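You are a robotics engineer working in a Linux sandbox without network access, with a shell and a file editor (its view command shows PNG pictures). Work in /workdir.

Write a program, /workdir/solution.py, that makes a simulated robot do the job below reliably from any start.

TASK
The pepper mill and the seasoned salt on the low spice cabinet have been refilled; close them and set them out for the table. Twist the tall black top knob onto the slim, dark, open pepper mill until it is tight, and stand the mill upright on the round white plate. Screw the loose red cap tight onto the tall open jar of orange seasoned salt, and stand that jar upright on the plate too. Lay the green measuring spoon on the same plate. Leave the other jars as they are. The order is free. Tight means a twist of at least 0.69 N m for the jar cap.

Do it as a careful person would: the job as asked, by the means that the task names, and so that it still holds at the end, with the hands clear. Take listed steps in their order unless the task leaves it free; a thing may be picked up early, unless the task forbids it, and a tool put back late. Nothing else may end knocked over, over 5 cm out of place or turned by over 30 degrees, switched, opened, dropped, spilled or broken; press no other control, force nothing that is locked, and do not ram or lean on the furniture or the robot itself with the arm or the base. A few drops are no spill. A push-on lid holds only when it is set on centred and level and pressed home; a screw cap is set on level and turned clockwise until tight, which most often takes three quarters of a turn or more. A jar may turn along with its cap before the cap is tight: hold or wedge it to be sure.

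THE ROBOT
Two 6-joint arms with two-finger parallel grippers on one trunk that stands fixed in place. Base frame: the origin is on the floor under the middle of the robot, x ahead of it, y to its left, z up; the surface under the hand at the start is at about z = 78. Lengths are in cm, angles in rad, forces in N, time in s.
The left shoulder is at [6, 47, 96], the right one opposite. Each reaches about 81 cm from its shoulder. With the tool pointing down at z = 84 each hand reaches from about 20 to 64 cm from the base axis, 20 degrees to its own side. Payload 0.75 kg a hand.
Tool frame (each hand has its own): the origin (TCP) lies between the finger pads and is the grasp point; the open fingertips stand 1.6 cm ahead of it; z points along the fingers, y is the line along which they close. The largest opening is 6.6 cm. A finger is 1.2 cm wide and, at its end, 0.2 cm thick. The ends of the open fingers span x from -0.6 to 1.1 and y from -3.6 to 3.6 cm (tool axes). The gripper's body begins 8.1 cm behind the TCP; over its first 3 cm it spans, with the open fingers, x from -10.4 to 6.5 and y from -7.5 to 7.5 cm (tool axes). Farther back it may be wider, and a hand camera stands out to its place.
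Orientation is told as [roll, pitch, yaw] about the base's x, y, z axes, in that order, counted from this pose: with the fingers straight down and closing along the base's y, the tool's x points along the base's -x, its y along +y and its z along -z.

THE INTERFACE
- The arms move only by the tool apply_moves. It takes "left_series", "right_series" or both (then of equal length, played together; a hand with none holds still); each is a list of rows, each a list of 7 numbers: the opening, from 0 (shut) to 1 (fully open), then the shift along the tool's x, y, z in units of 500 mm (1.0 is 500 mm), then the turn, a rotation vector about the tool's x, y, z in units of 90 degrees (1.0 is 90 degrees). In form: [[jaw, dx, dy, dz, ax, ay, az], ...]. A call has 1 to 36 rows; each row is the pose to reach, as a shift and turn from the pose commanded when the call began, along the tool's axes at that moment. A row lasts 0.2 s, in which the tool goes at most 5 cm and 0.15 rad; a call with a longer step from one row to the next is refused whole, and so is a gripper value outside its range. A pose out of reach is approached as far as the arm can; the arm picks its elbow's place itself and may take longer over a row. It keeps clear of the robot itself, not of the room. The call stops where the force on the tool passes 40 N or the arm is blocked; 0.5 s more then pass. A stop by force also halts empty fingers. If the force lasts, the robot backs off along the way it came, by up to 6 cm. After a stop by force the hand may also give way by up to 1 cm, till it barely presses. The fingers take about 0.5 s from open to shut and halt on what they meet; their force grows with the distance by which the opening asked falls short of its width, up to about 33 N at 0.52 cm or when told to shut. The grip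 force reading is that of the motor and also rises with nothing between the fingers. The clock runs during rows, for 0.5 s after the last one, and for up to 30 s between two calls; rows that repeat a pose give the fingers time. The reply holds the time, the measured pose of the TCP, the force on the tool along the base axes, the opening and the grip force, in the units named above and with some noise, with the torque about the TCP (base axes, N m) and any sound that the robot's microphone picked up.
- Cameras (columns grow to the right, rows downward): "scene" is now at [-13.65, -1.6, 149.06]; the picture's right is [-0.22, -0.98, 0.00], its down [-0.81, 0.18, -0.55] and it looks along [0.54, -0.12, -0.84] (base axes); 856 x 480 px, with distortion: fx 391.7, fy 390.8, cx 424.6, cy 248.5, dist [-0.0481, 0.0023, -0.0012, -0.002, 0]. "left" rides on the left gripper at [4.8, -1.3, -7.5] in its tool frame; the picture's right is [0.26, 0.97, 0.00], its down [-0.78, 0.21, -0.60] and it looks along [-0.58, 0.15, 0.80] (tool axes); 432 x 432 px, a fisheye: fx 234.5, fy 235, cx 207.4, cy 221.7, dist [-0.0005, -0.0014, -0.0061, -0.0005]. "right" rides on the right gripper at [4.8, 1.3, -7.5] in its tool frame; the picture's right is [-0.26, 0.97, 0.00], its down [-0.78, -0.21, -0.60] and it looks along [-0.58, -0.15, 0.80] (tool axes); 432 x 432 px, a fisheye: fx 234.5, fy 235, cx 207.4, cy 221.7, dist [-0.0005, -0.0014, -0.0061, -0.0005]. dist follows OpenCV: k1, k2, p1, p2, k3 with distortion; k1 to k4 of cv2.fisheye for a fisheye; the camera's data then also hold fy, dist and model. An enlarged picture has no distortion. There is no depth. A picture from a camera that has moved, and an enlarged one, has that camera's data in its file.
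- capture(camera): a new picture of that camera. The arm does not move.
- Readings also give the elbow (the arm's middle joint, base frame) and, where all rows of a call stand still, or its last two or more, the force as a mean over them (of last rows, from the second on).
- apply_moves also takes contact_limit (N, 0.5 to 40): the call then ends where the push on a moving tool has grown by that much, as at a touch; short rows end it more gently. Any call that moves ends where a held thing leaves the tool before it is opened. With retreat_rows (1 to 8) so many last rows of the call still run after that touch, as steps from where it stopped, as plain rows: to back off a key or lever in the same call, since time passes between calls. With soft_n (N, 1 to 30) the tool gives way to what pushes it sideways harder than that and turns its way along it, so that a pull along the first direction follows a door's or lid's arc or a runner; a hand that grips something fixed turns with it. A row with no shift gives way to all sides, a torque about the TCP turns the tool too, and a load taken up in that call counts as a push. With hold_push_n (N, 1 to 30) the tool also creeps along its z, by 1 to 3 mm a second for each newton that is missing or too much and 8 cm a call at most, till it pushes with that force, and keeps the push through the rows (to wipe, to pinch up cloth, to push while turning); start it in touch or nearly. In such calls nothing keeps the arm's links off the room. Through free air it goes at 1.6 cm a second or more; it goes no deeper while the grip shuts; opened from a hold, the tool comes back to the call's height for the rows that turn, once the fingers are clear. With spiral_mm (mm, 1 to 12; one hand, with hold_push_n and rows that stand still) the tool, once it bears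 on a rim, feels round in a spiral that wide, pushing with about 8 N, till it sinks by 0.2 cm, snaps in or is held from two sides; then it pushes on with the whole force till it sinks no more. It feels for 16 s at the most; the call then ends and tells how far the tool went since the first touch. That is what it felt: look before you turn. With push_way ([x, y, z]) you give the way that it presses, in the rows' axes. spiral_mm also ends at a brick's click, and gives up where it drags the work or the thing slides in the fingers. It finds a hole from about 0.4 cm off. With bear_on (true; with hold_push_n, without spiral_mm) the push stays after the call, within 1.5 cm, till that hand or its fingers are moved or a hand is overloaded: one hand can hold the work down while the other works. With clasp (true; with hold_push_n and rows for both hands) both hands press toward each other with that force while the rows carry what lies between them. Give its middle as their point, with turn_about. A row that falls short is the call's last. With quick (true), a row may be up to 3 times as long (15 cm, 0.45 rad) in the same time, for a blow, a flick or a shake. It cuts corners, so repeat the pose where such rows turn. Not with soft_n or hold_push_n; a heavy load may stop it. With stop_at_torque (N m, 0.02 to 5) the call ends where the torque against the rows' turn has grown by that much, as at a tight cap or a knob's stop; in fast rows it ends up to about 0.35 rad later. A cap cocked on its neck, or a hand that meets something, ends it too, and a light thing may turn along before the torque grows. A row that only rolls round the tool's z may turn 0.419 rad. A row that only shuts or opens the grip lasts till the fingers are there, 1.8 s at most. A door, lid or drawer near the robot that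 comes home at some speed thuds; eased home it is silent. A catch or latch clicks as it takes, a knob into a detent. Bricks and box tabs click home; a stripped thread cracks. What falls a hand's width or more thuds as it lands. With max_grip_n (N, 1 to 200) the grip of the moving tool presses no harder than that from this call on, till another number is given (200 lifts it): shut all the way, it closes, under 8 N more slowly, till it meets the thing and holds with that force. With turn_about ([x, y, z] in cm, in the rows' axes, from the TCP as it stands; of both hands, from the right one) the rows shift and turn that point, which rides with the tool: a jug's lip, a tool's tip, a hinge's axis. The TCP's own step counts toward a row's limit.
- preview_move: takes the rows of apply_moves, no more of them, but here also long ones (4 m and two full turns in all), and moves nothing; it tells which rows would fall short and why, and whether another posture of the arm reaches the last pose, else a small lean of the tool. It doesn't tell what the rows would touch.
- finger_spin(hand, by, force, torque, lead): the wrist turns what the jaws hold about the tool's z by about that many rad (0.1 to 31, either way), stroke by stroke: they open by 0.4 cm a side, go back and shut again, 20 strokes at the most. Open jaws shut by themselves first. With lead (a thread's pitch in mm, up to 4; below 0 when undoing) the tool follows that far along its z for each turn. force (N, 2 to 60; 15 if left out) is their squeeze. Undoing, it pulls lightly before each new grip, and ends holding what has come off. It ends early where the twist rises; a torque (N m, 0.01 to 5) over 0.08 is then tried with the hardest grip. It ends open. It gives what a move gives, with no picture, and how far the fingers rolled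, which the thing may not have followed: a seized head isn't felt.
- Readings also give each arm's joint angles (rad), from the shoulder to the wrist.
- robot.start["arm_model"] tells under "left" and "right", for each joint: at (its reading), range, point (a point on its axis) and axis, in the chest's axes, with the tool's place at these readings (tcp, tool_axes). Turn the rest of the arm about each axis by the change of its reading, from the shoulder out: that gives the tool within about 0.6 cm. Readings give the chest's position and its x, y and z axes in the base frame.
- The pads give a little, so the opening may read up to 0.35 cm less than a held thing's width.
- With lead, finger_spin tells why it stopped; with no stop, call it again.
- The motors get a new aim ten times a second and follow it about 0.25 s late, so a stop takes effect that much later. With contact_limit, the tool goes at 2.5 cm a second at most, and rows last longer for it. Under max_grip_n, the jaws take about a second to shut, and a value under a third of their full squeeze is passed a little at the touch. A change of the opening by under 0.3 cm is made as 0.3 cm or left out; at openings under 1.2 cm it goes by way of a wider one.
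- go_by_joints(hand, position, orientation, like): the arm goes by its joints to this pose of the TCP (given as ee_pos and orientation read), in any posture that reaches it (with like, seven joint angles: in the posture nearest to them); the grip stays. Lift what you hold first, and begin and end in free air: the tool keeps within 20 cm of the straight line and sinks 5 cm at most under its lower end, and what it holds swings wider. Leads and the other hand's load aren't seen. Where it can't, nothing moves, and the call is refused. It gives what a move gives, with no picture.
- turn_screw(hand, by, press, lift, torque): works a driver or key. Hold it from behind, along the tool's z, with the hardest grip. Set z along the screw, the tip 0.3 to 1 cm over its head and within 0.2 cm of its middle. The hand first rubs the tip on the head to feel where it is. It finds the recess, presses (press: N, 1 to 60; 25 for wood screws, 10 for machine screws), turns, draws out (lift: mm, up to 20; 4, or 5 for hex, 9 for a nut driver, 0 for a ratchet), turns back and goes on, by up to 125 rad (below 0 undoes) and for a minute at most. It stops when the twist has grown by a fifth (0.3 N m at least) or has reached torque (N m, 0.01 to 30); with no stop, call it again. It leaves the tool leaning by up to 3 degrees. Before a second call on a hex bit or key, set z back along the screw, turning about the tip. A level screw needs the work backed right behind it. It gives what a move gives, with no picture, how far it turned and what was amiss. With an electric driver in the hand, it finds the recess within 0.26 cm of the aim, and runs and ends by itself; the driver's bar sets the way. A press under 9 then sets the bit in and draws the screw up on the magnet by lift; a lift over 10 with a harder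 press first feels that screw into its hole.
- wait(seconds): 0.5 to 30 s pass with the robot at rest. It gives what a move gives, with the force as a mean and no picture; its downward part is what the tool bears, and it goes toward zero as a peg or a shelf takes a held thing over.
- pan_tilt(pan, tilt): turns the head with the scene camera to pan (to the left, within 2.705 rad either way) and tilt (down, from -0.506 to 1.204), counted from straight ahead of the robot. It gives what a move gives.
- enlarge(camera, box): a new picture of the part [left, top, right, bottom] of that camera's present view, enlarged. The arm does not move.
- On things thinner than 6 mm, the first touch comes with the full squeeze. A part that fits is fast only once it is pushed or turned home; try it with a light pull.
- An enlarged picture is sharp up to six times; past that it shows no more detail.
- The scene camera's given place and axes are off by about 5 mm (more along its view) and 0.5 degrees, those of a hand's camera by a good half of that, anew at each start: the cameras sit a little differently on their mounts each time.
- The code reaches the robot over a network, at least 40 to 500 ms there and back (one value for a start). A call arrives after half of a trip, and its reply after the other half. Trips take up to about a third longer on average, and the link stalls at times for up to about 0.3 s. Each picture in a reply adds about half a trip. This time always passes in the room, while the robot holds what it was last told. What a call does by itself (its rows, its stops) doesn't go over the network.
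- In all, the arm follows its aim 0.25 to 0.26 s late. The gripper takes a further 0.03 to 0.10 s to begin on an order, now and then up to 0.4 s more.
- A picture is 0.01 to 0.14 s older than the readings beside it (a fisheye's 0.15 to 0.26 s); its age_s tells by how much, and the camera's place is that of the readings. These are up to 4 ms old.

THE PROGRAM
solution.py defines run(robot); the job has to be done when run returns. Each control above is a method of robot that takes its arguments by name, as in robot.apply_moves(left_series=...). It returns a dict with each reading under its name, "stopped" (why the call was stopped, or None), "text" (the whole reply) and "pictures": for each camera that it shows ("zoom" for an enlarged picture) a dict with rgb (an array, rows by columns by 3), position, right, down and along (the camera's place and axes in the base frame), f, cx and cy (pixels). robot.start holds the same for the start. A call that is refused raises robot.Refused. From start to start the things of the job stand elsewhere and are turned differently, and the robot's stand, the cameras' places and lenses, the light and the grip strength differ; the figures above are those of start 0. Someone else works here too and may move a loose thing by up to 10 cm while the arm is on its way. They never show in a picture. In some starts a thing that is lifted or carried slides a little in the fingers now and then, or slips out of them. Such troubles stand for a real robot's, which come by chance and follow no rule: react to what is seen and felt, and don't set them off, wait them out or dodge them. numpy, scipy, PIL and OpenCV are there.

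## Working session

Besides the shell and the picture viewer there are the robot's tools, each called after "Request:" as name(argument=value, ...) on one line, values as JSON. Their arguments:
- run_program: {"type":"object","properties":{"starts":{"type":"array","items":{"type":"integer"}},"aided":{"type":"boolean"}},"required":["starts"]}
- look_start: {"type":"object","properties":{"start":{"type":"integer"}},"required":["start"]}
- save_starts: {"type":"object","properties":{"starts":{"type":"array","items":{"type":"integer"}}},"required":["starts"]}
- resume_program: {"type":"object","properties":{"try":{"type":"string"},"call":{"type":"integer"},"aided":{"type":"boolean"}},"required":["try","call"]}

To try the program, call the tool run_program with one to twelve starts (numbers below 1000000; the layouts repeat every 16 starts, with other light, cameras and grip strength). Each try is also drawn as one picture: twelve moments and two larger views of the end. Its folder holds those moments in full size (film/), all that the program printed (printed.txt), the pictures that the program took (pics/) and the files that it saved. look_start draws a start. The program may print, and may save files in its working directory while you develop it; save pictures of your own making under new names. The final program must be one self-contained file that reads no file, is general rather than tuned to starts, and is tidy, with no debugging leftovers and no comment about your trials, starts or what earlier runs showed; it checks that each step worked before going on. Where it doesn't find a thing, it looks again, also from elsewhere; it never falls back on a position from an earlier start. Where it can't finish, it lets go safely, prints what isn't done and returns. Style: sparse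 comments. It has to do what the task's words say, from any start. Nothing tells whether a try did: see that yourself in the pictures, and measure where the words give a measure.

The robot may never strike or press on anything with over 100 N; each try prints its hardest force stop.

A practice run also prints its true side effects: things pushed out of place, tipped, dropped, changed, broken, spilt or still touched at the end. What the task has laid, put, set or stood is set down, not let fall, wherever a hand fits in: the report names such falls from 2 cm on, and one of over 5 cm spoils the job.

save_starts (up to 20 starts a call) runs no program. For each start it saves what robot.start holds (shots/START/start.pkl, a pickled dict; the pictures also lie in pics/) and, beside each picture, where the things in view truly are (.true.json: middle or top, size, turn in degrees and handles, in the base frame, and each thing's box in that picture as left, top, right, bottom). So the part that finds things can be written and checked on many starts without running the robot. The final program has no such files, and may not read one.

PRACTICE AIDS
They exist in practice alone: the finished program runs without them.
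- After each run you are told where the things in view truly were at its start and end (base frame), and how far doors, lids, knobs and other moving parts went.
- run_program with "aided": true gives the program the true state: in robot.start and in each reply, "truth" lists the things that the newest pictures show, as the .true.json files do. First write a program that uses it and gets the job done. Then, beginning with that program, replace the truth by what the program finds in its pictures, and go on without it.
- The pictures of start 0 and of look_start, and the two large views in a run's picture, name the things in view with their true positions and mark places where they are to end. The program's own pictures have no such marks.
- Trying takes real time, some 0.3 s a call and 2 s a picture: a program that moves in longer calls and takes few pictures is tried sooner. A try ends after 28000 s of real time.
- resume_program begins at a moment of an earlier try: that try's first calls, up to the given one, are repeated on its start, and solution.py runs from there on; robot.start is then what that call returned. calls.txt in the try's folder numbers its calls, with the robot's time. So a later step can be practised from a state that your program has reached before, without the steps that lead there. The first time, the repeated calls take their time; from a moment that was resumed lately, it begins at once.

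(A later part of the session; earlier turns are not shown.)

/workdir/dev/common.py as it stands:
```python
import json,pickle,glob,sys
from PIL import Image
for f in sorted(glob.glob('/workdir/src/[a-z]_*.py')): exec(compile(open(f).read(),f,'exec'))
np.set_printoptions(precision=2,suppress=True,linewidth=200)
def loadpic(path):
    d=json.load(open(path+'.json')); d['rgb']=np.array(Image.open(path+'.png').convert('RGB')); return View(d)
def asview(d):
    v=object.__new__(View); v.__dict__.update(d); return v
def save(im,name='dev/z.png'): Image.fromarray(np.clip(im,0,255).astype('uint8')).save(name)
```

Request:
run_program(starts=[0,1,2,3,4,5,6,7,9,11,12,15], aided=true)

```text
start 0: the program ran to its end; ended at 122 s after 55 calls; force stops 0; side effects: none; picture: runs/009_start0/film.png
truly, at the start (base frame, cm): peppercorns jar middle [32.3, 0.2, 84.2], turned -82.0 degrees; dinner plate middle [51.0, 0.0, 79.2], turned -90.0 degrees; seasoned salt jar middle [31.8, 8.7, 86.4], turned 114.0 degrees; teaspoon measure middle [26.4, -23.1, 78.4], turned -17.0 degrees; jar cap middle [45.0, -22.0, 93.5], turned -72.0 degrees; jar cap middle [27.0, 2.0, 79.8], turned -90.0 degrees; spray cap middle [27.0, -34.0, 97.0], turned -75.0 degrees; jar cap middle [28.0, 17.0, 79.1], turned -90.0 degrees; meat tenderizer jar middle [45.0, -22.0, 86.1], turned -72.0 degrees; cooking spray can middle [27.0, -34.0, 88.0], turned -75.0 degrees; jar cap middle [53.0, -25.4, 94.5], turned -72.0 degrees; jar cap middle [43.0, -36.8, 97.0], turned -72.0 degrees; jar cap middle [30.0, -38.9, 89.5], turned -72.0 degrees; ranch mix box middle [62.1, -18.4, 103.3], turned -90.0 degrees; minced onion jar middle [53.0, -25.4, 86.6], turned -72.0 degrees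; garlic powder jar middle [63.7, -13.8, 105.6], turned -57.0 degrees
truly, at the end (base frame, cm): peppercorns jar middle [32.3, 0.2, 84.2], turned -82.0 degrees; dinner plate middle [51.0, 0.0, 79.2], turned -90.0 degrees; seasoned salt jar middle [31.8, 8.7, 86.4], turned 114.0 degrees; teaspoon measure middle [26.4, -23.1, 78.4], turned -17.0 degrees; spray cap middle [27.0, -34.0, 97.0], turned -75.0 degrees; jar cap middle [30.0, -38.9, 89.5], turned -72.0 degrees; cooking spray can middle [27.0, -34.0, 88.0], turned -75.0 degrees; jar cap middle [43.0, -36.8, 97.0], turned -72.0 degrees; jar cap middle [33.0, -43.0, 85.7], turned -72.0 degrees; popcorn salt jar middle [30.0, -38.9, 84.1], turned -72.0 degrees; jar cap middle [45.0, -22.0, 93.5], turned -72.0 degrees; steak seasoning jar middle [43.0, -36.8, 87.9], turned -72.0 degrees; white pepper jar middle [33.0, -43.0, 82.1], turned -72.0 degrees; jar cap middle [53.0, -40.9, 96.5], turned -72.0 degrees; jar cap middle [28.0, 17.0, 79.1], turned -90.0 degrees; jar cap middle [53.0, -25.4, 94.5], turned -72.0 degrees
[2.8  2.87 3.02 3.47 3.   2.41 3.48 2.6  4.03 2.69 2.47 2.45]
CAL = ([0.15266, 0.27128, -0.14225, 0.00679, -0.00385, -0.00984], {'left': [-0.02436, -0.00388, 0.00246, 0.04147, 0.0215, -0.01202, -0.07271, 0.38003, 0.52355, 0.00165, 0.00016, -0.00073, 0.04796, 0.16056, -0.12013, 0.00011, -0.00038, -0.00057], 'right': [-0.00216, 0.00332, -0.01585, 0.04631, -0.01972, 0.02397, -0.17112, -0.16541, 0.08669, 0.00215, 0.00109, 0.00149, -0.02898, -0.15106, -0.17292, -0.00013, -0.00094, 0.00099]})

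start 1: the program ran to its end; ended at 127 s after 55 calls; force stops 0; side effects: none; picture: runs/009_start1/film.png
truly, at the start (base frame, cm): peppercorns jar middle [32.7, -7.7, 84.2], turned -25.0 degrees; dinner plate middle [51.0, -5.0, 79.2], turned -90.0 degrees; seasoned salt jar middle [29.0, 4.6, 86.4], turned -95.0 degrees; teaspoon measure middle [26.0, -23.1, 78.4], turned -66.0 degrees; jar cap middle [45.0, -27.0, 93.5], turned -72.0 degrees; spray cap middle [27.0, -39.0, 97.0], turned -75.0 degrees; jar cap middle [28.0, 12.0, 79.1], turned -90.0 degrees; meat tenderizer jar middle [45.0, -27.0, 86.1], turned -72.0 degrees; jar cap middle [27.0, -3.0, 79.8], turned -90.0 degrees; jar cap middle [53.0, -30.4, 94.5], turned -72.0 degrees; jar cap middle [43.0, -41.8, 97.0], turned -72.0 degrees; cooking spray can middle [27.0, -39.0, 88.0], turned -75.0 degrees; jar cap middle [30.0, -43.9, 89.5], turned -72.0 degrees; ranch mix box middle [62.1, -23.3, 103.3], turned -90.0 degrees; minced onion jar middle [53.0, -30.4, 86.6], turned -72.0 degrees; garlic powder jar middle [63.7, -18.7, 105.6], turned -57.0 degrees
truly, at the end (base frame, cm): peppercorns jar middle [32.7, -7.7, 84.2], turned -25.0 degrees; dinner plate middle [51.0, -5.0, 79.2], turned -90.0 degrees; seasoned salt jar middle [29.0, 4.6, 86.4], turned -95.0 degrees; teaspoon measure middle [26.0, -23.1, 78.4], turned -66.0 degrees; spray cap middle [27.0, -39.0, 97.0], turned -75.0 degrees; jar cap middle [30.0, -43.9, 89.5], turned -72.0 degrees; cooking spray can middle [27.0, -39.0, 88.0], turned -75.0 degrees; jar cap middle [43.0, -41.8, 97.0], turned -72.0 degrees; jar cap middle [45.0, -27.0, 93.5], turned -72.0 degrees; popcorn salt jar middle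 [30.0, -43.9, 84.1], turned -72.0 degrees; jar cap middle [33.0, -48.0, 85.7], turned -72.0 degrees; steak seasoning jar middle [43.0, -41.8, 87.9], turned -72.0 degrees; white pepper jar middle [33.0, -48.0, 82.1], turned -72.0 degrees; jar cap middle [53.0, -30.4, 94.5], turned -72.0 degrees; meat tenderizer jar middle [45.0, -27.0, 86.1], turned -72.0 degrees; jar cap middle [53.0, -45.9, 96.5], turned -72.0 degrees
[3.33 3.01 3.71 4.86 4.68 2.89 2.25 2.79 3.95 3.24 2.98 2.76]
CAL = ([-0.12231, 0.26612, -1.45398, -0.00683, -0.01099, -0.01411], {'left': [-0.00557, -0.00182, 0.00293, -0.00788, 0.04058, -0.07469, -0.05211, 0.04921, -0.24375, -0.00285, -0.00348, 0.00346, 0.09026, 0.04172, -0.03392, -0.00109, 0.0047, -0.00014], 'right': [0.00668, 0.00416, -0.01022, 0.01071, 0.01035, -0.00525, 0.06206, -0.01983, 0.10742, -0.00576, 0.00098, -0.00022, -0.02377, -0.04933, -0.13594, -0.00023, -0.00063, 0.00012]})

start 2: the program ran to its end; ended at 107 s after 55 calls; force stops 0; side effects: none; picture: runs/009_start2/film.png
truly, at the start (base frame, cm): peppercorns jar middle [28.2, 1.2, 84.2], turned 153.0 degrees; dinner plate middle [51.0, 5.0, 79.2], turned -90.0 degrees; seasoned salt jar middle [29.4, 14.3, 86.4], turned 171.0 degrees; teaspoon measure middle [34.5, -17.1, 78.4], turned 166.0 degrees; spray cap middle [27.0, -29.0, 97.0], turned -75.0 degrees; jar cap middle [45.0, -17.0, 93.5], turned -72.0 degrees; meat tenderizer jar middle [45.0, -17.0, 86.1], turned -72.0 degrees; jar cap middle [27.0, 7.0, 79.8], turned -90.0 degrees; cooking spray can middle [27.0, -29.0, 88.0], turned -75.0 degrees; jar cap middle [28.0, 22.0, 79.1], turned -90.0 degrees; jar cap middle [43.0, -31.8, 97.0], turned -72.0 degrees; jar cap middle [53.0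, -20.4, 94.5], turned -72.0 degrees; jar cap middle [30.0, -33.9, 89.5], turned -72.0 degrees; jar cap middle [63.7, 10.0, 111.1], turned -45.0 degrees; celery salt jar middle [63.7, 10.0, 106.0], turned -45.0 degrees; steak seasoning jar middle [43.0, -31.8, 87.9], turned -72.0 degrees
truly, at the end (base frame, cm): peppercorns jar middle [28.2, 1.2, 84.2], turned 153.0 degrees; dinner plate middle [51.0, 5.0, 79.2], turned -90.0 degrees; seasoned salt jar middle [29.4, 14.3, 86.4], turned 171.0 degrees; teaspoon measure middle [34.5, -17.1, 78.4], turned 166.0 degrees; spray cap middle [27.0, -29.0, 97.0], turned -75.0 degrees; jar cap middle [30.0, -33.9, 89.5], turned -72.0 degrees; cooking spray can middle [27.0, -29.0, 88.0], turned -75.0 degrees; jar cap middle [43.0, -31.8, 97.0], turned -72.0 degrees; jar cap middle [33.0, -38.0, 85.7], turned -72.0 degrees; popcorn salt jar middle [30.0, -33.9, 84.1], turned -72.0 degrees; white pepper jar middle [33.0, -38.0, 82.1], turned -72.0 degrees; steak seasoning jar middle [43.0, -31.8, 87.9], turned -72.0 degrees; jar cap middle [45.0, -17.0, 93.5], turned -72.0 degrees; jar cap middle [28.0, 22.0, 79.1], turned -90.0 degrees; jar cap middle [53.0, -35.9, 96.5], turned -72.0 degrees; jar cap middle [53.0, -20.4, 94.5], turned -72.0 degrees
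[3.34 3.37 3.29 3.37 3.43 2.82 3.9  3.63 3.84 5.1  4.75 2.8 ]
CAL = ([-0.24771, -0.35944, -0.00332, -0.00064, -0.00425, 0.00058], {'left': [-0.0087, 0.00018, -0.00231, 0.0083, -0.00653, 0.03934, -0.22523, 0.20495, -0.05387, -0.00527, -0.00636, -0.00206, -0.00568, 0.11906, -0.14267, 0.00067, -0.00024, 0.00013], 'right': [-0.0075, 0.00816, -0.01827, 0.04339, -0.02872, 0.00346, -0.23334, 0.17904, 0.28612, 0.00137, -0.0052, -0.00114, -0.01247, -0.13453, -0.29354, -0.00097, 0.00193, 0.00066]})

start 3: the program ran to its end; ended at 108 s after 55 calls; force stops 0; side effects: none; picture: runs/009_start3/film.png
truly, at the start (base frame, cm): peppercorns jar middle [30.9, -11.2, 84.2], turned 136.0 degrees; dinner plate middle [51.0, -5.0, 79.2], turned -90.0 degrees; seasoned salt jar middle [39.5, 16.6, 86.4], turned 4.0 degrees; teaspoon measure middle [30.2, -29.3, 78.4], turned 177.0 degrees; jar cap middle [28.0, 12.0, 79.1], turned -90.0 degrees; jar cap middle [45.0, -27.0, 93.5], turned -72.0 degrees; jar cap middle [27.0, -3.0, 79.8], turned -90.0 degrees; spray cap middle [27.0, -39.0, 97.0], turned -75.0 degrees; celery salt jar middle [63.7, 0.0, 106.0], turned -45.0 degrees; jar cap middle [63.7, 0.0, 111.1], turned -45.0 degrees; meat tenderizer jar middle [45.0, -27.0, 86.1], turned -72.0 degrees; onion salt jar middle [63.7, 5.1, 120.5], turned -52.0 degrees; jar cap middle [53.0, -30.4, 94.5], turned -72.0 degrees; bay leaves jar middle [63.7, -5.6, 106.0], turned -48.0 degrees; jar cap middle [63.7, -5.6, 111.0], turned -48.0 degrees; garlic pepper jar middle [63.4, -0.4, 121.4], turned -58.0 degrees
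truly, at the end (base frame, cm): peppercorns jar middle [30.9, -11.2, 84.2], turned 136.0 degrees; dinner plate middle [51.0, -5.0, 79.2], turned -90.0 degrees; seasoned salt jar middle [39.5, 16.6, 86.4], turned 4.0 degrees; teaspoon measure middle [30.2, -29.3, 78.4], turned 177.0 degrees; spray cap middle [27.0, -39.0, 97.0], turned -75.0 degrees; jar cap middle [30.0, -43.9, 89.5], turned -72.0 degrees; cooking spray can middle [27.0, -39.0, 88.0], turned -75.0 degrees; jar cap middle [43.0, -41.8, 97.0], turned -72.0 degrees; jar cap middle [45.0, -27.0, 93.5], turned -72.0 degrees; popcorn salt jar middle [30.0, -43.9, 84.1], turned -72.0 degrees; jar cap middle [33.0, -48.0, 85.7], turned -72.0 degrees; steak seasoning jar middle [43.0, -41.8, 87.9], turned -72.0 degrees; white pepper jar middle [33.0, -48.0, 82.1], turned -72.0 degrees; jar cap middle [53.0, -30.4, 94.5], turned -72.0 degrees; meat tenderizer jar middle [45.0, -27.0, 86.1], turned -72.0 degrees; jar cap middle [53.0, -45.9, 96.5], turned -72.0 degrees
[2.78 2.64 3.32 3.53 2.98 2.73 3.04 3.3  3.39 4.49 3.94 2.3 ]
CAL = ([-0.07838, -0.5785, -0.06193, -0.00587, 0.00178, 0.01018], {'left': [-0.00331, -0.00682, 0.0017, 0.03681, 0.00585, -0.03851, -0.37393, 0.22017, 0.00203, 0.00067, -3e-05, 0.00109, -0.04356, 0.00687, -0.2531, 0.00027, 0.00321, 0.00113], 'right': [-0.00194, 0.00175, -0.00563, -0.01279, 0.04566, 0.05036, -0.2903, -0.3755, 0.35356, 0.00203, 0.00403, 0.00295, 0.01642, -0.01178, -0.24377, -0.00028, 0.00151, -0.00067]})

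start 4: the program crashed; ended at 0 s after 0 calls; force stops 0; side effects: none; picture: runs/009_start4/film.png
truly, at the start (base frame, cm): peppercorns jar middle [25.9, -10.2, 84.2], turned 71.0 degrees; dinner plate middle [51.0, -5.0, 79.2], turned -90.0 degrees; seasoned salt jar middle [40.2, 13.9, 86.4], turned 32.0 degrees; teaspoon measure middle [24.6, -24.9, 78.4], turned 100.0 degrees; jar cap middle [45.0, -27.0, 93.5], turned -72.0 degrees; meat tenderizer jar middle [45.0, -27.0, 86.1], turned -72.0 degrees; spray cap middle [27.0, -39.0, 97.0], turned -75.0 degrees; jar cap middle [53.0, -30.4, 94.5], turned -72.0 degrees; jar cap middle [27.0, -3.0, 79.8], turned -90.0 degrees; jar cap middle [43.0, -41.8, 97.0], turned -72.0 degrees; ranch mix box middle [62.1, -23.3, 103.3], turned -90.0 degrees; jar cap middle [28.0, 12.0, 79.1], turned -90.0 degrees; garlic powder jar middle [63.7, -18.7, 105.6], turned -57.0 degrees; jar cap middle [63.7, -18.7, 110.3], turned -57.0 degrees; cooking spray can middle [27.0, -39.0, 88.0], turned -75.0 degrees; bay leaves jar middle [63.7, -5.6, 106.0], turned -48.0 degrees
truly, at the end (base frame, cm): peppercorns jar middle [25.9, -10.2, 84.2], turned 71.0 degrees; dinner plate middle [51.0, -5.0, 79.2], turned -90.0 degrees; seasoned salt jar middle [40.2, 13.9, 86.4], turned 32.0 degrees; teaspoon measure middle [24.6, -24.9, 78.4], turned 100.0 degrees; jar cap middle [45.0, -27.0, 93.5], turned -72.0 degrees; meat tenderizer jar middle [45.0, -27.0, 86.1], turned -72.0 degrees; spray cap middle [27.0, -39.0, 97.0], turned -75.0 degrees; jar cap middle [53.0, -30.4, 94.5], turned -72.0 degrees; jar cap middle [27.0, -3.0, 79.8], turned -90.0 degrees; jar cap middle [43.0, -41.8, 97.0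], turned -72.0 degrees; ranch mix box middle [62.1, -23.3, 103.3], turned -90.0 degrees; jar cap middle [28.0, 12.0, 79.1], turned -90.0 degrees; garlic powder jar middle [63.7, -18.7, 105.6], turned -57.0 degrees; jar cap middle [63.7, -18.7, 110.3], turned -57.0 degrees; cooking spray can middle [27.0, -39.0, 88.0], turned -75.0 degrees; bay leaves jar middle [63.7, -5.6, 106.0], turned -48.0 degrees
Traceback (most recent call last):
  File "solution.py", line 525, in run
    try: main(robot)
         ~~~~^^^^^^^
  File "solution.py", line 529, in main
    fit, views = self_calibrate(rig); print(np.array(fit))
                 ~~~~~~~~~~~~~~^^^^^
  File "solution.py", line 483, in self_calibrate
    arm.go(shifted(arm.pose, 4 * UP), settle=0)
    ~~~~~~^^^^^^^^^^^^^^^^^^^^^^^^^^^^^^^^^^^^^
  File "solution.py", line 372, in go
    raise Trouble(f"the {self.side} hand can't reach {np.round(pose[0], 1)}")
<run_path>.Trouble: the left hand can't reach [ 27.8   8.2 114.3]

start 5: the program ran to its end; ended at 137 s after 55 calls; force stops 0; side effects: none; picture: runs/009_start5/film.png
truly, at the start (base frame, cm): peppercorns jar middle [33.5, -7.6, 84.2], turned 78.0 degrees; dinner plate middle [56.0, 0.0, 79.2], turned -90.0 degrees; seasoned salt jar middle [43.9, 20.8, 86.4], turned 95.0 degrees; teaspoon measure middle [40.0, -21.8, 78.4], turned -71.0 degrees; jar cap middle [32.0, 2.0, 79.8], turned -90.0 degrees; spray cap middle [32.0, -34.0, 97.0], turned -75.0 degrees; jar cap middle [50.0, -22.0, 93.5], turned -72.0 degrees; cooking spray can middle [32.0, -34.0, 88.0], turned -75.0 degrees; meat tenderizer jar middle [50.0, -22.0, 86.1], turned -72.0 degrees; jar cap middle [33.0, 17.0, 79.1], turned -90.0 degrees; jar cap middle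 [35.0, -38.9, 89.5], turned -72.0 degrees; jar cap middle [58.0, -25.4, 94.5], turned -72.0 degrees; jar cap middle [48.0, -36.8, 97.0], turned -72.0 degrees; popcorn salt jar middle [35.0, -38.9, 84.1], turned -72.0 degrees; steak seasoning jar middle [48.0, -36.8, 87.9], turned -72.0 degrees; minced onion jar middle [58.0, -25.4, 86.6], turned -72.0 degrees
truly, at the end (base frame, cm): peppercorns jar middle [33.5, -7.6, 84.2], turned 78.0 degrees; dinner plate middle [56.0, 0.0, 79.2], turned -90.0 degrees; seasoned salt jar middle [43.9, 20.8, 86.4], turned 95.0 degrees; teaspoon measure middle [40.0, -21.8, 78.4], turned -71.0 degrees; spray cap middle [32.0, -34.0, 97.0], turned -75.0 degrees; jar cap middle [35.0, -38.9, 89.5], turned -72.0 degrees; cooking spray can middle [32.0, -34.0, 88.0], turned -75.0 degrees; jar cap middle [48.0, -36.8, 97.0], turned -72.0 degrees; popcorn salt jar middle [35.0, -38.9, 84.1], turned -72.0 degrees; jar cap middle [38.0, -43.0, 85.7], turned -72.0 degrees; white pepper jar middle [38.0, -43.0, 82.1], turned -72.0 degrees; jar cap middle [50.0, -22.0, 93.5], turned -72.0 degrees; steak seasoning jar middle [48.0, -36.8, 87.9], turned -72.0 degrees; jar cap middle [33.0, 17.0, 79.1], turned -90.0 degrees; jar cap middle [58.0, -40.9, 96.5], turned -72.0 degrees; meat tenderizer jar middle [50.0, -22.0, 86.1], turned -72.0 degrees
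[2.77 2.4  2.75 2.76 2.57 2.47 3.66 2.74 2.82 3.46 2.86 2.7 ]
CAL = ([0.52968, -0.32027, 0.10867, -0.00654, -0.00115, -0.01234], {'left': [-0.0028, 0.00019, -0.00459, 0.00629, 0.0019, 0.04014, -0.02585, -0.2221, 0.60025, -0.00421, -0.00665, -0.00109, 0.03203, -0.08701, -0.12997, 0.00044, -0.00013, -0.0008], 'right': [0.00604, 0.00452, -0.00515, -0.01417, -0.01762, -0.00333, 0.08252, -0.33565, 0.00783, -0.00525, -0.00563, 0.00105, -0.05228, 0.12011, -0.07344, -0.00056, 0.00049, -0.00116]})

start 6: the program crashed; ended at 5 s after 2 calls; force stops 0; side effects: none; picture: runs/009_start6/film.png
truly, at the start (base frame, cm): peppercorns jar middle [28.8, -7.5, 84.2], turned 154.0 degrees; dinner plate middle [50.9, 11.8, 79.2], turned 5.0 degrees; seasoned salt jar middle [28.3, 8.9, 86.4], turned 127.0 degrees; teaspoon measure middle [38.1, -19.4, 78.4], turned -99.0 degrees; jar cap middle [28.0, 17.0, 79.1], turned -90.0 degrees; jar cap middle [45.0, -22.0, 93.5], turned -72.0 degrees; jar cap middle [27.0, 2.0, 79.8], turned -90.0 degrees; spray cap middle [27.0, -34.0, 97.0], turned -75.0 degrees; celery salt jar middle [63.7, 5.0, 106.0], turned -45.0 degrees; meat tenderizer jar middle [45.0, -22.0, 86.1], turned -72.0 degrees; jar cap middle [63.7, 5.0, 111.1], turned -45.0 degrees; jar cap middle [53.0, -25.4, 94.5], turned -72.0 degrees; onion salt jar middle [63.7, 10.1, 120.5], turned -52.0 degrees; bay leaves jar middle [63.7, -0.6, 106.0], turned -48.0 degrees; jar cap middle [63.7, -0.6, 111.0], turned -48.0 degrees; jar cap middle [43.0, -36.8, 97.0], turned -72.0 degrees
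truly, at the end (base frame, cm): peppercorns jar middle [28.8, -7.5, 84.2], turned 154.0 degrees; dinner plate middle [50.9, 11.8, 79.2], turned 5.0 degrees; seasoned salt jar middle [28.3, 8.9, 86.4], turned 127.0 degrees; teaspoon measure middle [38.1, -19.4, 78.4], turned -99.0 degrees; jar cap middle [45.0, -22.0, 93.5], turned -72.0 degrees; spray cap middle [27.0, -34.0, 97.0], turned -75.0 degrees; jar cap middle [27.0, 2.0, 79.8], turned -90.0 degrees; meat tenderizer jar middle [45.0, -22.0, 86.1], turned -72.0 degrees; jar cap middle [53.0, -25.4, 94.5], turned -72.0 degrees; jar cap middle [43.0, -36.8, 97.0], turned -72.0 degrees; cooking spray can middle [27.0, -34.0, 88.0], turned -75.0 degrees; jar cap middle [63.7, -0.6, 111.0], turned -48.0 degrees; jar cap middle [63.7, -13.8, 110.3], turned -57.0 degrees; bay leaves jar middle [63.7, -0.6, 106.0], turned -48.0 degrees; garlic powder jar middle [63.7, -13.8, 105.6], turned -57.0 degrees; ranch mix box middle [62.1, -18.4, 103.3], turned -90.0 degrees
Traceback (most recent call last):
  File "solution.py", line 525, in run
    try: main(robot)
         ~~~~^^^^^^^
  File "solution.py", line 529, in main
    fit, views = self_calibrate(rig); print(np.array(fit))
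                 ~~~~~~~~~~~~~~^^^^^
  File "solution.py", line 483, in self_calibrate
    arm.go(shifted(arm.pose, 4 * UP), settle=0)
    ~~~~~~^^^^^^^^^^^^^^^^^^^^^^^^^^^^^^^^^^^^^
  File "solution.py", line 372, in go
    raise Trouble(f"the {self.side} hand can't reach {np.round(pose[0], 1)}")
<run_path>.Trouble: the right hand can't reach [ 28.1  -7.  113.8]

start 7: the program ran to its end; ended at 119 s after 55 calls; force stops 0; side effects: none; picture: runs/009_start7/film.png
truly, at the start (base frame, cm): peppercorns jar middle [32.8, -12.0, 84.2], turned 169.0 degrees; dinner plate middle [52.7, 2.6, 79.2], turned 87.0 degrees; seasoned salt jar middle [32.2, 3.6, 86.4], turned 72.0 degrees; teaspoon measure middle [28.5, -28.2, 78.4], turned -151.0 degrees; jar cap middle [45.0, -27.0, 93.5], turned -72.0 degrees; spray cap middle [27.0, -39.0, 97.0], turned -75.0 degrees; jar cap middle [28.0, 12.0, 79.1], turned -90.0 degrees; meat tenderizer jar middle [45.0, -27.0, 86.1], turned -72.0 degrees; jar cap middle [27.0, -3.0, 79.8], turned -90.0 degrees; jar cap middle [53.0, -30.4, 94.5], turned -72.0 degrees; jar cap middle [43.0, -41.8, 97.0], turned -72.0 degrees; cooking spray can middle [27.0, -39.0, 88.0], turned -75.0 degrees; ranch mix box middle [62.1, -23.3, 103.3], turned -90.0 degrees; garlic powder jar middle [63.7, -18.7, 105.6], turned -57.0 degrees; jar cap middle [30.0, -43.9, 89.5], turned -72.0 degrees; minced onion jar middle [53.0, -30.4, 86.6], turned -72.0 degrees
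truly, at the end (base frame, cm): peppercorns jar middle [32.8, -12.0, 84.2], turned 169.0 degrees; dinner plate middle [52.7, 2.6, 79.2], turned 87.0 degrees; seasoned salt jar middle [32.2, 3.6, 86.4], turned 72.0 degrees; teaspoon measure middle [28.5, -28.2, 78.4], turned -151.0 degrees; spray cap middle [27.0, -39.0, 97.0], turned -75.0 degrees; jar cap middle [30.0, -43.9, 89.5], turned -72.0 degrees; cooking spray can middle [27.0, -39.0, 88.0], turned -75.0 degrees; jar cap middle [43.0, -41.8, 97.0], turned -72.0 degrees; jar cap middle [45.0, -27.0, 93.5], turned -72.0 degrees; popcorn salt jar middle [30.0, -43.9, 84.1], turned -72.0 degrees; jar cap middle [33.0, -48.0, 85.7], turned -72.0 degrees; steak seasoning jar middle [43.0, -41.8, 87.9], turned -72.0 degrees; meat tenderizer jar middle [45.0, -27.0, 86.1], turned -72.0 degrees; jar cap middle [53.0, -30.4, 94.5], turned -72.0 degrees; jar cap middle [53.0, -45.9, 96.5], turned -72.0 degrees; jar cap middle [28.0, 12.0, 79.1], turned -90.0 degrees
[4.07 3.35 4.11 3.24 5.06 3.69 2.97 2.81 3.64 3.56 3.49 2.93]
CAL = ([-0.2423, 0.4362, -0.29592, 0.01119, -0.00169, 0.00217], {'left': [0.00047, -0.00714, 0.00435, -0.00949, -0.00391, -0.01596, -0.13818, -0.0669, 0.04803, -0.00277, -0.00456, 0.00086, 0.00451, 0.15386, -0.07168, 0.00028, -0.00042, 0.00077], 'right': [-0.03226, -0.00236, -0.01085, 0.11208, 0.00056, 0.06003, -0.21408, 0.01225, 0.25353, -0.0016, -0.00594, 0.00179, 0.02844, -0.16896, -0.19658, 7e-05, -0.00382, 0.00013]})

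start 9: the program ran to its end; ended at 121 s after 55 calls; force stops 0; side effects: none; picture: runs/009_start9/film.png
truly, at the start (base frame, cm): peppercorns jar middle [33.6, -12.0, 84.2], turned 63.0 degrees; dinner plate middle [51.0, -5.0, 79.2], turned -90.0 degrees; seasoned salt jar middle [29.2, 4.3, 86.4], turned -29.0 degrees; teaspoon measure middle [25.8, -12.7, 78.4], turned -70.0 degrees; jar cap middle [45.0, -27.0, 93.5], turned -72.0 degrees; spray cap middle [27.0, -39.0, 97.0], turned -75.0 degrees; jar cap middle [28.0, 12.0, 79.1], turned -90.0 degrees; jar cap middle [27.0, -3.0, 79.8], turned -90.0 degrees; meat tenderizer jar middle [45.0, -27.0, 86.1], turned -72.0 degrees; jar cap middle [53.0, -30.4, 94.5], turned -72.0 degrees; jar cap middle [43.0, -41.8, 97.0], turned -72.0 degrees; cooking spray can middle [27.0, -39.0, 88.0], turned -75.0 degrees; jar cap middle [30.0, -43.9, 89.5], turned -72.0 degrees; ranch mix box middle [62.1, -23.3, 103.3], turned -90.0 degrees; garlic powder jar middle [63.7, -18.7, 105.6], turned -57.0 degrees; jar cap middle [63.7, -18.7, 110.3], turned -57.0 degrees
truly, at the end (base frame, cm): peppercorns jar middle [33.6, -12.0, 84.2], turned 63.0 degrees; dinner plate middle [51.0, -5.0, 79.2], turned -90.0 degrees; seasoned salt jar middle [29.2, 4.3, 86.4], turned -29.0 degrees; teaspoon measure middle [25.8, -12.7, 78.4], turned -70.0 degrees; spray cap middle [27.0, -39.0, 97.0], turned -75.0 degrees; jar cap middle [30.0, -43.9, 89.5], turned -72.0 degrees; cooking spray can middle [27.0, -39.0, 88.0], turned -75.0 degrees; jar cap middle [43.0, -41.8, 97.0], turned -72.0 degrees; jar cap middle [45.0, -27.0, 93.5], turned -72.0 degrees; popcorn salt jar middle [30.0, -43.9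, 84.1], turned -72.0 degrees; jar cap middle [33.0, -48.0, 85.7], turned -72.0 degrees; steak seasoning jar middle [43.0, -41.8, 87.9], turned -72.0 degrees; white pepper jar middle [33.0, -48.0, 82.1], turned -72.0 degrees; meat tenderizer jar middle [45.0, -27.0, 86.1], turned -72.0 degrees; jar cap middle [53.0, -30.4, 94.5], turned -72.0 degrees; jar cap middle [53.0, -45.9, 96.5], turned -72.0 degrees
[4.16 3.21 3.77 2.87 4.1  3.55 2.91 3.49 4.11 3.34 3.42 3.25]
CAL = ([0.02143, 0.52745, -0.34062, 0.00145, 0.00942, -0.00017], {'left': [0.00374, 0.00098, -0.00744, -0.01445, 0.01745, -0.04128, 0.206, 0.20271, -0.18356, 0.00309, -0.00343, 0.00078, -0.00068, 0.09305, -0.08217, -0.00014, 0.00049, -0.00091], 'right': [-0.01514, -0.00271, -0.00157, 0.05308, 0.00648, -0.01988, -0.38063, 0.00671, -0.03623, -0.0052, -0.00314, -0.00116, 0.03988, -0.09169, -0.09173, -0.00024, 0.00099, 0.00037]})

start 11: the program ran to its end; ended at 113 s after 55 calls; force stops 0; side effects: none; picture: runs/009_start11/film.png
truly, at the start (base frame, cm): peppercorns jar middle [23.5, -3.7, 84.2], turned 98.0 degrees; dinner plate middle [51.0, 0.0, 79.2], turned -90.0 degrees; seasoned salt jar middle [34.0, 10.0, 86.4], turned -90.0 degrees; teaspoon measure middle [24.9, -15.0, 78.3], turned -10.0 degrees; spray cap middle [27.0, -34.0, 97.0], turned -75.0 degrees; jar cap middle [28.0, 17.0, 79.1], turned -90.0 degrees; jar cap middle [45.0, -22.0, 93.5], turned -72.0 degrees; jar cap middle [27.0, 2.0, 79.8], turned -90.0 degrees; meat tenderizer jar middle [45.0, -22.0, 86.1], turned -72.0 degrees; jar cap middle [43.0, -36.8, 97.0], turned -72.0 degrees; cooking spray can middle [27.0, -34.0, 88.0], turned -75.0 degrees; jar cap middle [53.0, -25.4, 94.5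], turned -72.0 degrees; celery salt jar middle [63.7, 5.0, 106.0], turned -45.0 degrees; jar cap middle [63.7, 5.0, 111.1], turned -45.0 degrees; jar cap middle [30.0, -38.9, 89.5], turned -72.0 degrees; onion salt jar middle [63.7, 10.1, 120.5], turned -52.0 degrees
truly, at the end (base frame, cm): peppercorns jar middle [23.5, -3.7, 84.2], turned 98.0 degrees; dinner plate middle [51.0, 0.0, 79.2], turned -90.0 degrees; seasoned salt jar middle [34.0, 10.0, 86.4], turned -90.0 degrees; teaspoon measure middle [24.9, -15.0, 78.3], turned -10.0 degrees; spray cap middle [27.0, -34.0, 97.0], turned -75.0 degrees; jar cap middle [30.0, -38.9, 89.5], turned -72.0 degrees; cooking spray can middle [27.0, -34.0, 88.0], turned -75.0 degrees; jar cap middle [43.0, -36.8, 97.0], turned -72.0 degrees; jar cap middle [33.0, -43.0, 85.7], turned -72.0 degrees; popcorn salt jar middle [30.0, -38.9, 84.1], turned -72.0 degrees; jar cap middle [45.0, -22.0, 93.5], turned -72.0 degrees; steak seasoning jar middle [43.0, -36.8, 87.9], turned -72.0 degrees; white pepper jar middle [33.0, -43.0, 82.1], turned -72.0 degrees; jar cap middle [53.0, -40.9, 96.5], turned -72.0 degrees; jar cap middle [28.0, 17.0, 79.1], turned -90.0 degrees; jar cap middle [53.0, -25.4, 94.5], turned -72.0 degrees
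[5.03 4.48 4.93 3.75 5.03 4.96 4.34 2.61 3.05 4.34 4.06 3.15]
CAL = ([-0.50513, -0.07894, 0.13642, -0.00021, -0.0009, 0.00256], {'left': [0.00594, -0.00835, -0.00095, 0.03697, -0.03014, -0.00785, -0.09796, 0.05547, 0.6176, 0.00167, -0.00615, 0.00039, -0.02208, 0.19711, -0.16883, 0.00067, -0.00318, -0.00054], 'right': [-0.02553, -0.00151, -0.00631, 0.0356, 0.02956, -0.02518, -0.23991, -0.22605, 0.00265, 0.00352, -0.00257, -0.00047, 0.01307, -0.22867, -0.12595, -0.00096, 0.00255, 0.00015]})

start 12: the program ran to its end; ended at 111 s after 55 calls; force stops 0; side effects: none; picture: runs/009_start12/film.png
truly, at the start (base frame, cm): peppercorns jar middle [28.7, -10.8, 84.2], turned 31.0 degrees; dinner plate middle [51.0, -5.0, 79.2], turned -90.0 degrees; seasoned salt jar middle [36.1, 14.1, 86.4], turned -64.0 degrees; teaspoon measure middle [25.2, -21.9, 78.3], turned 22.0 degrees; jar cap middle [45.0, -27.0, 93.5], turned -72.0 degrees; spray cap middle [27.0, -39.0, 97.0], turned -75.0 degrees; jar cap middle [28.0, 12.0, 79.1], turned -90.0 degrees; jar cap middle [43.0, -41.8, 97.0], turned -72.0 degrees; jar cap middle [53.0, -30.4, 94.5], turned -72.0 degrees; jar cap middle [27.0, -3.0, 79.8], turned -90.0 degrees; meat tenderizer jar middle [45.0, -27.0, 86.1], turned -72.0 degrees; jar cap middle [63.7, -18.8, 110.3], turned -57.0 degrees; ranch mix box middle [62.1, -23.4, 103.3], turned -90.0 degrees; cooking spray can middle [27.0, -39.0, 88.0], turned -75.0 degrees; garlic powder jar middle [63.7, -18.8, 105.6], turned -57.0 degrees; chili powder jar middle [63.6, -16.5, 120.8], turned -70.0 degrees
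truly, at the end (base frame, cm): peppercorns jar middle [28.7, -10.8, 84.2], turned 31.0 degrees; dinner plate middle [51.0, -5.0, 79.2], turned -90.0 degrees; seasoned salt jar middle [36.1, 14.1, 86.4], turned -64.0 degrees; teaspoon measure middle [25.2, -21.9, 78.3], turned 22.0 degrees; spray cap middle [27.0, -39.0, 97.0], turned -75.0 degrees; jar cap middle [30.0, -43.9, 89.5], turned -72.0 degrees; cooking spray can middle [27.0, -39.0, 88.0], turned -75.0 degrees; jar cap middle [43.0, -41.8, 97.0], turned -72.0 degrees; jar cap middle [45.0, -27.0, 93.5], turned -72.0 degrees; popcorn salt jar middle [30.0, -43.9, 84.1], turned -72.0 degrees; jar cap middle [33.0, -48.0, 85.7], turned -72.0 degrees; steak seasoning jar middle [43.0, -41.8, 87.9], turned -72.0 degrees; white pepper jar middle [33.0, -48.0, 82.1], turned -72.0 degrees; meat tenderizer jar middle [45.0, -27.0, 86.1], turned -72.0 degrees; jar cap middle [53.0, -30.4, 94.5], turned -72.0 degrees; jar cap middle [53.0, -45.9, 96.5], turned -72.0 degrees
[3.22 2.92 3.25 3.8  3.38 2.75 2.68 2.75 2.65 2.18 2.26 1.82]
CAL = ([-0.34211, 0.31041, 1.60469, 0.00134, -0.00426, -0.00529], {'left': [-0.01342, -0.00234, -0.00018, 0.00286, 0.02535, -0.08694, -0.1184, -0.17054, -0.16233, 0.00458, 0.0053, 0.00415, -0.00155, 0.07395, -0.15028, -0.00032, 0.00312, -0.00093], 'right': [0.0012, 0.00192, -0.009, 0.04116, -0.02493, 0.0417, -0.20369, -0.13062, -0.14768, 0.00087, -0.00533, 0.00174, -0.04121, -0.09533, -0.12199, -0.00026, 0.00113, 0.00024]})

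start 15: the program ran to its end; ended at 111 s after 55 calls; force stops 0; side effects: none; picture: runs/009_start15/film.png
truly, at the start (base frame, cm): peppercorns jar middle [38.6, 7.6, 84.2], turned -20.0 degrees; dinner plate middle [56.0, 0.0, 79.2], turned -90.0 degrees; seasoned salt jar middle [31.8, 8.2, 86.4], turned 98.0 degrees; teaspoon measure middle [31.7, -20.8, 78.4], turned -99.0 degrees; jar cap middle [50.0, -22.0, 93.5], turned -72.0 degrees; spray cap middle [32.0, -34.0, 97.0], turned -75.0 degrees; jar cap middle [33.0, 17.0, 79.1], turned -90.0 degrees; jar cap middle [32.0, 2.0, 79.8], turned -90.0 degrees; meat tenderizer jar middle [50.0, -22.0, 86.1], turned -72.0 degrees; cooking spray can middle [32.0, -34.0, 88.0], turned -75.0 degrees; jar cap middle [58.0, -25.4, 94.5], turned -72.0 degrees; jar cap middle [48.0, -36.8, 97.0], turned -72.0 degrees; jar cap middle [35.0, -38.9, 89.5], turned -72.0 degrees; minced onion jar middle [58.0, -25.4, 86.6], turned -72.0 degrees; steak seasoning jar middle [48.0, -36.8, 87.9], turned -72.0 degrees; ranch mix box middle [67.1, -18.3, 103.3], turned -90.0 degrees
truly, at the end (base frame, cm): peppercorns jar middle [38.6, 7.6, 84.2], turned -20.0 degrees; dinner plate middle [56.0, 0.0, 79.2], turned -90.0 degrees; seasoned salt jar middle [31.8, 8.2, 86.4], turned 98.0 degrees; teaspoon measure middle [31.7, -20.8, 78.4], turned -99.0 degrees; spray cap middle [32.0, -34.0, 97.0], turned -75.0 degrees; jar cap middle [35.0, -38.9, 89.5], turned -72.0 degrees; cooking spray can middle [32.0, -34.0, 88.0], turned -75.0 degrees; jar cap middle [48.0, -36.8, 97.0], turned -72.0 degrees; popcorn salt jar middle [35.0, -38.9, 84.1], turned -72.0 degrees; jar cap middle [38.0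, -43.0, 85.7], turned -72.0 degrees; white pepper jar middle [38.0, -43.0, 82.1], turned -72.0 degrees; jar cap middle [50.0, -22.0, 93.5], turned -72.0 degrees; steak seasoning jar middle [48.0, -36.8, 87.9], turned -72.0 degrees; jar cap middle [33.0, 17.0, 79.1], turned -90.0 degrees; jar cap middle [58.0, -40.9, 96.5], turned -72.0 degrees; meat tenderizer jar middle [50.0, -22.0, 86.1], turned -72.0 degrees
[2.81 3.26 2.83 3.75 3.03 2.05 3.75 3.1  4.96 5.67 5.31 2.99]
CAL = ([-0.34538, -0.41263, 0.39865, -0.00741, 0.00169, -0.01877], {'left': [-0.0045, -0.00137, 0.00281, -0.01919, 0.0071, -0.01138, 0.01868, 0.25249, -0.23507, -0.00053, -0.00181, -8e-05, 0.02628, 0.05864, -0.12446, -7e-05, 0.00145, -0.00055], 'right': [0.01338, 0.00034, -0.01226, 0.00922, -0.0442, -0.03384, 0.33749, -0.1127, -0.70012, -0.00283, -0.00621, -0.00069, -0.06172, -0.08028, -0.20882, -0.00078, 0.00357, 0.00058]})
```

```bash
ls /workdir/runs
```

```text
002_start0
003_start0
003_start5
004_start1
005_start13
006_start13
007_start13
008_start13
009_start0
009_start1
009_start11
009_start12
009_start15
009_start2
009_start3
009_start4
009_start5
009_start6
009_start7
009_start9
```

```bash
cd /workdir; cat >> dev/common.py <<'EOF'
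def loadrun(name):
    L=pickle.load(open(f'/workdir/runs/{name}/log.pkl','rb'))
    for l in L: l['view']=asview(l['view'])
    return L
def truthof(r):
    out={}
    for t in r['truth']:
        n=t['name']
        if n=='jar cap': n={51:'cap',50:'cap',33:'knob'}.get(int(round(10*t['size'][0])),'other')
        out[{'peppercorns jar':'mill','seasoned salt jar':'salt','dinner plate':'plate','teaspoon measure':'spoon'}.get(n,n)]=t
    return out
def montage(ims,cols,scale=1):
    ims=[cv2.resize(np.clip(i,0,255).astype('uint8'),None,fx=scale,fy=scale,interpolation=cv2.INTER_AREA) for i in ims]
    ims=[i if i.ndim==3 else np.dstack([i]*3) for i in ims]
    h=max(i.shape[0] for i in ims); w=max(i.shape[1] for i in ims)
    out=np.zeros((h*((len(ims)+cols-1)//cols),w*cols,3),'uint8')
    for k,i in enumerate(ims): out[k//cols*h:k//cols*h+i.shape[0],k%cols*w:k%cols*w+i.shape[1]]=i
    return out
S9=[0,1,2,3,5,7,9,11,12,15]
EOF
cat > dev/t9.py <<'EOF'
exec(open('dev/common.py').read())
ims=[];m=[]
for s in S9:
    L=loadrun(f'009_start{s}')
    ims+=[l['view'].rgb for l in L if l['tag']=='wide']
    m+=[l['view'].rgb[40:440,278:578] for l in L if l['tag']=='mill']
save(montage(ims[:9],3,0.7)); save(montage(m,5,1.15),'dev/m0.png')
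EOF
python3 dev/t9.py
```

```text
(no output)
```

View /workdir/dev/z.png

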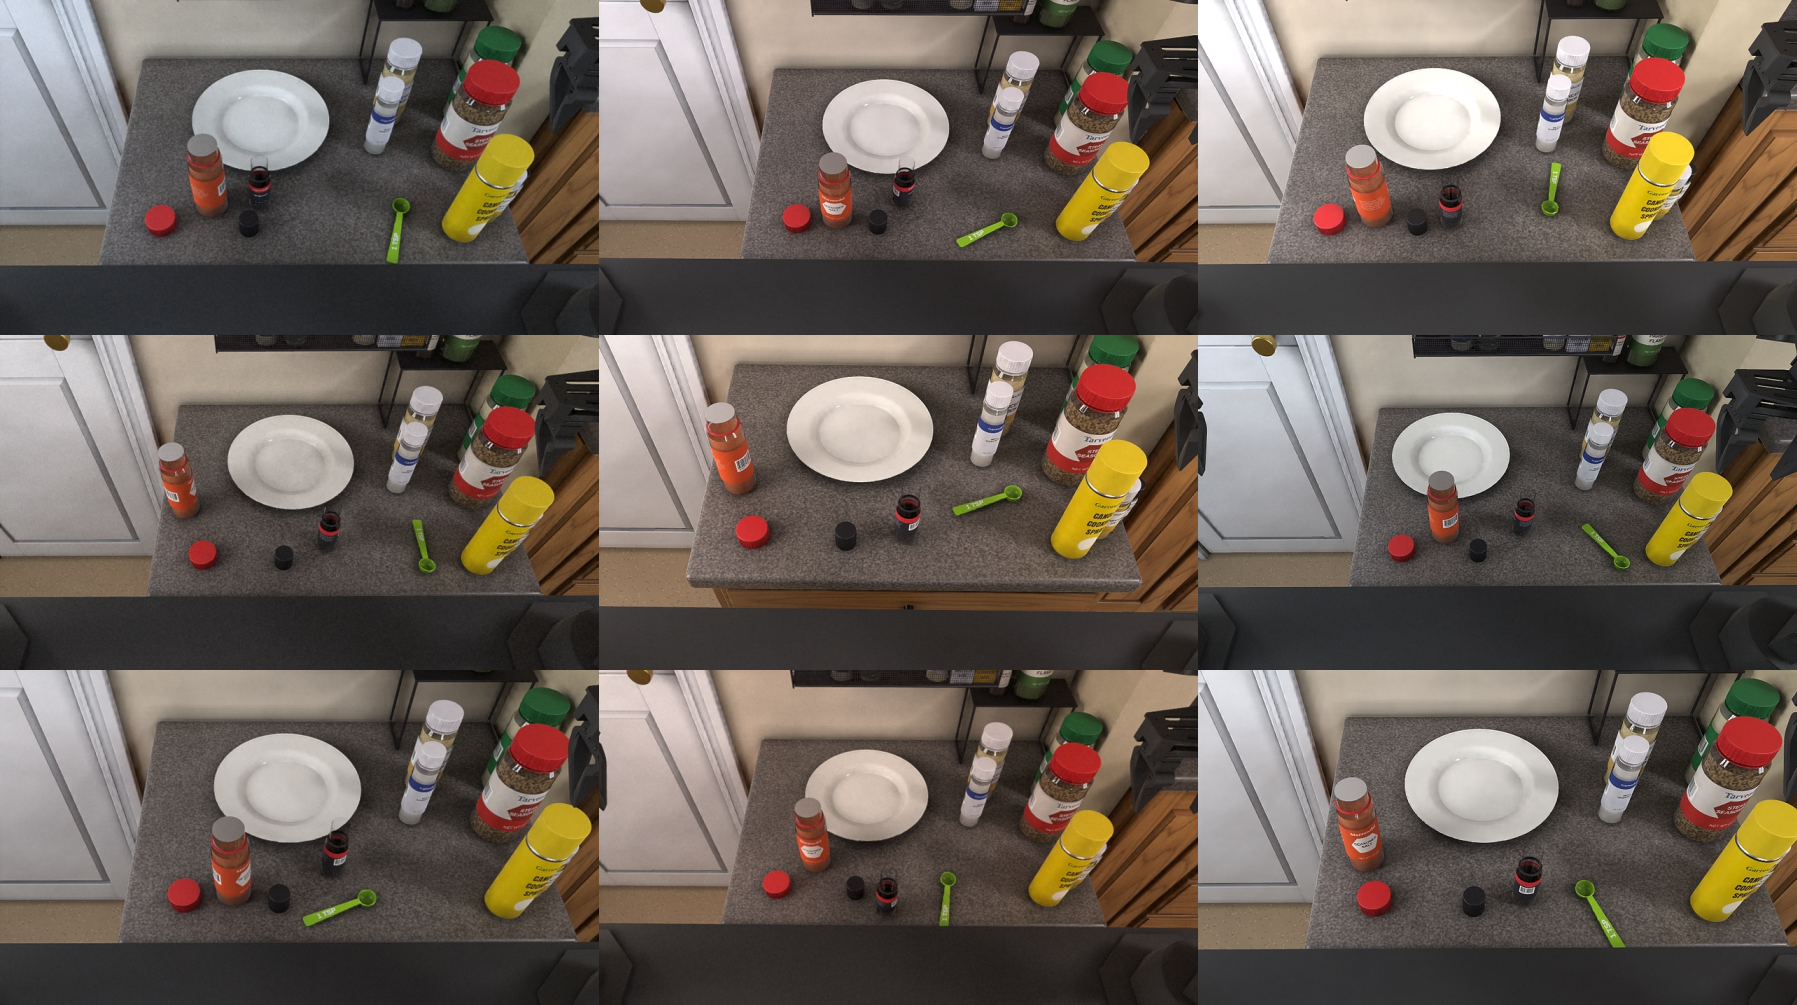

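View /workdir/dev/m0.png

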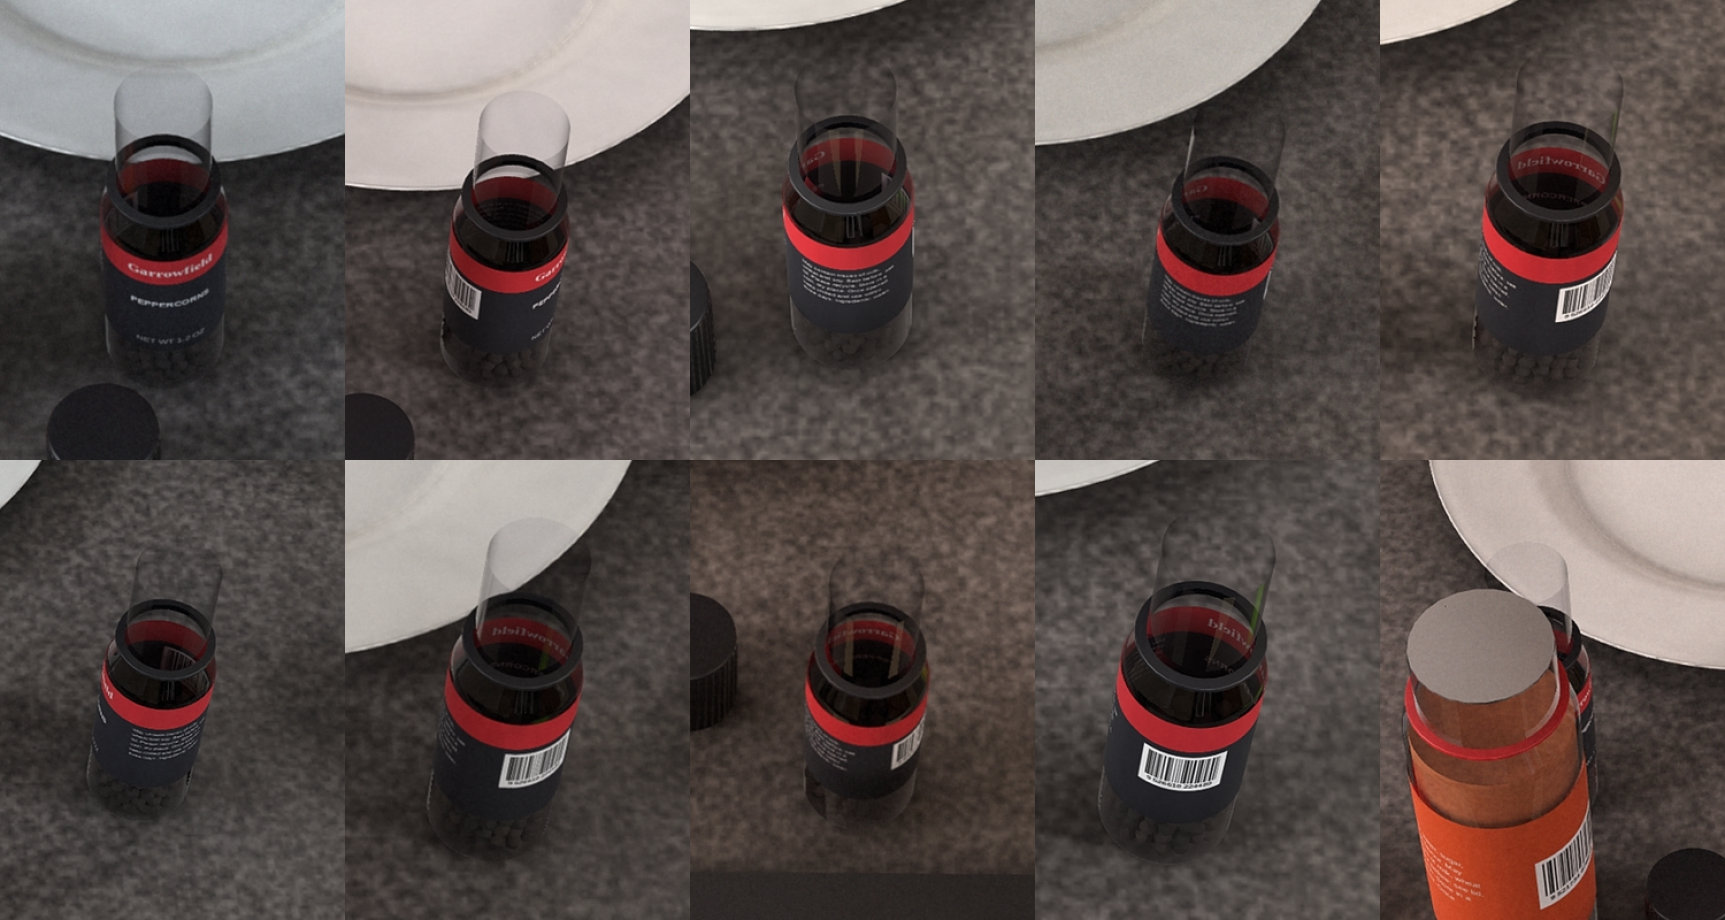

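```bash
cd /workdir; cat > dev/t9.py <<'EOF'
exec(open('dev/common.py').read())
L=loadrun('009_start15')
save(montage([l['view'].rgb for l in L if l['tag']=='hand'],4,1))
EOF
python3 dev/t9.py
```

```text
(no output)
```

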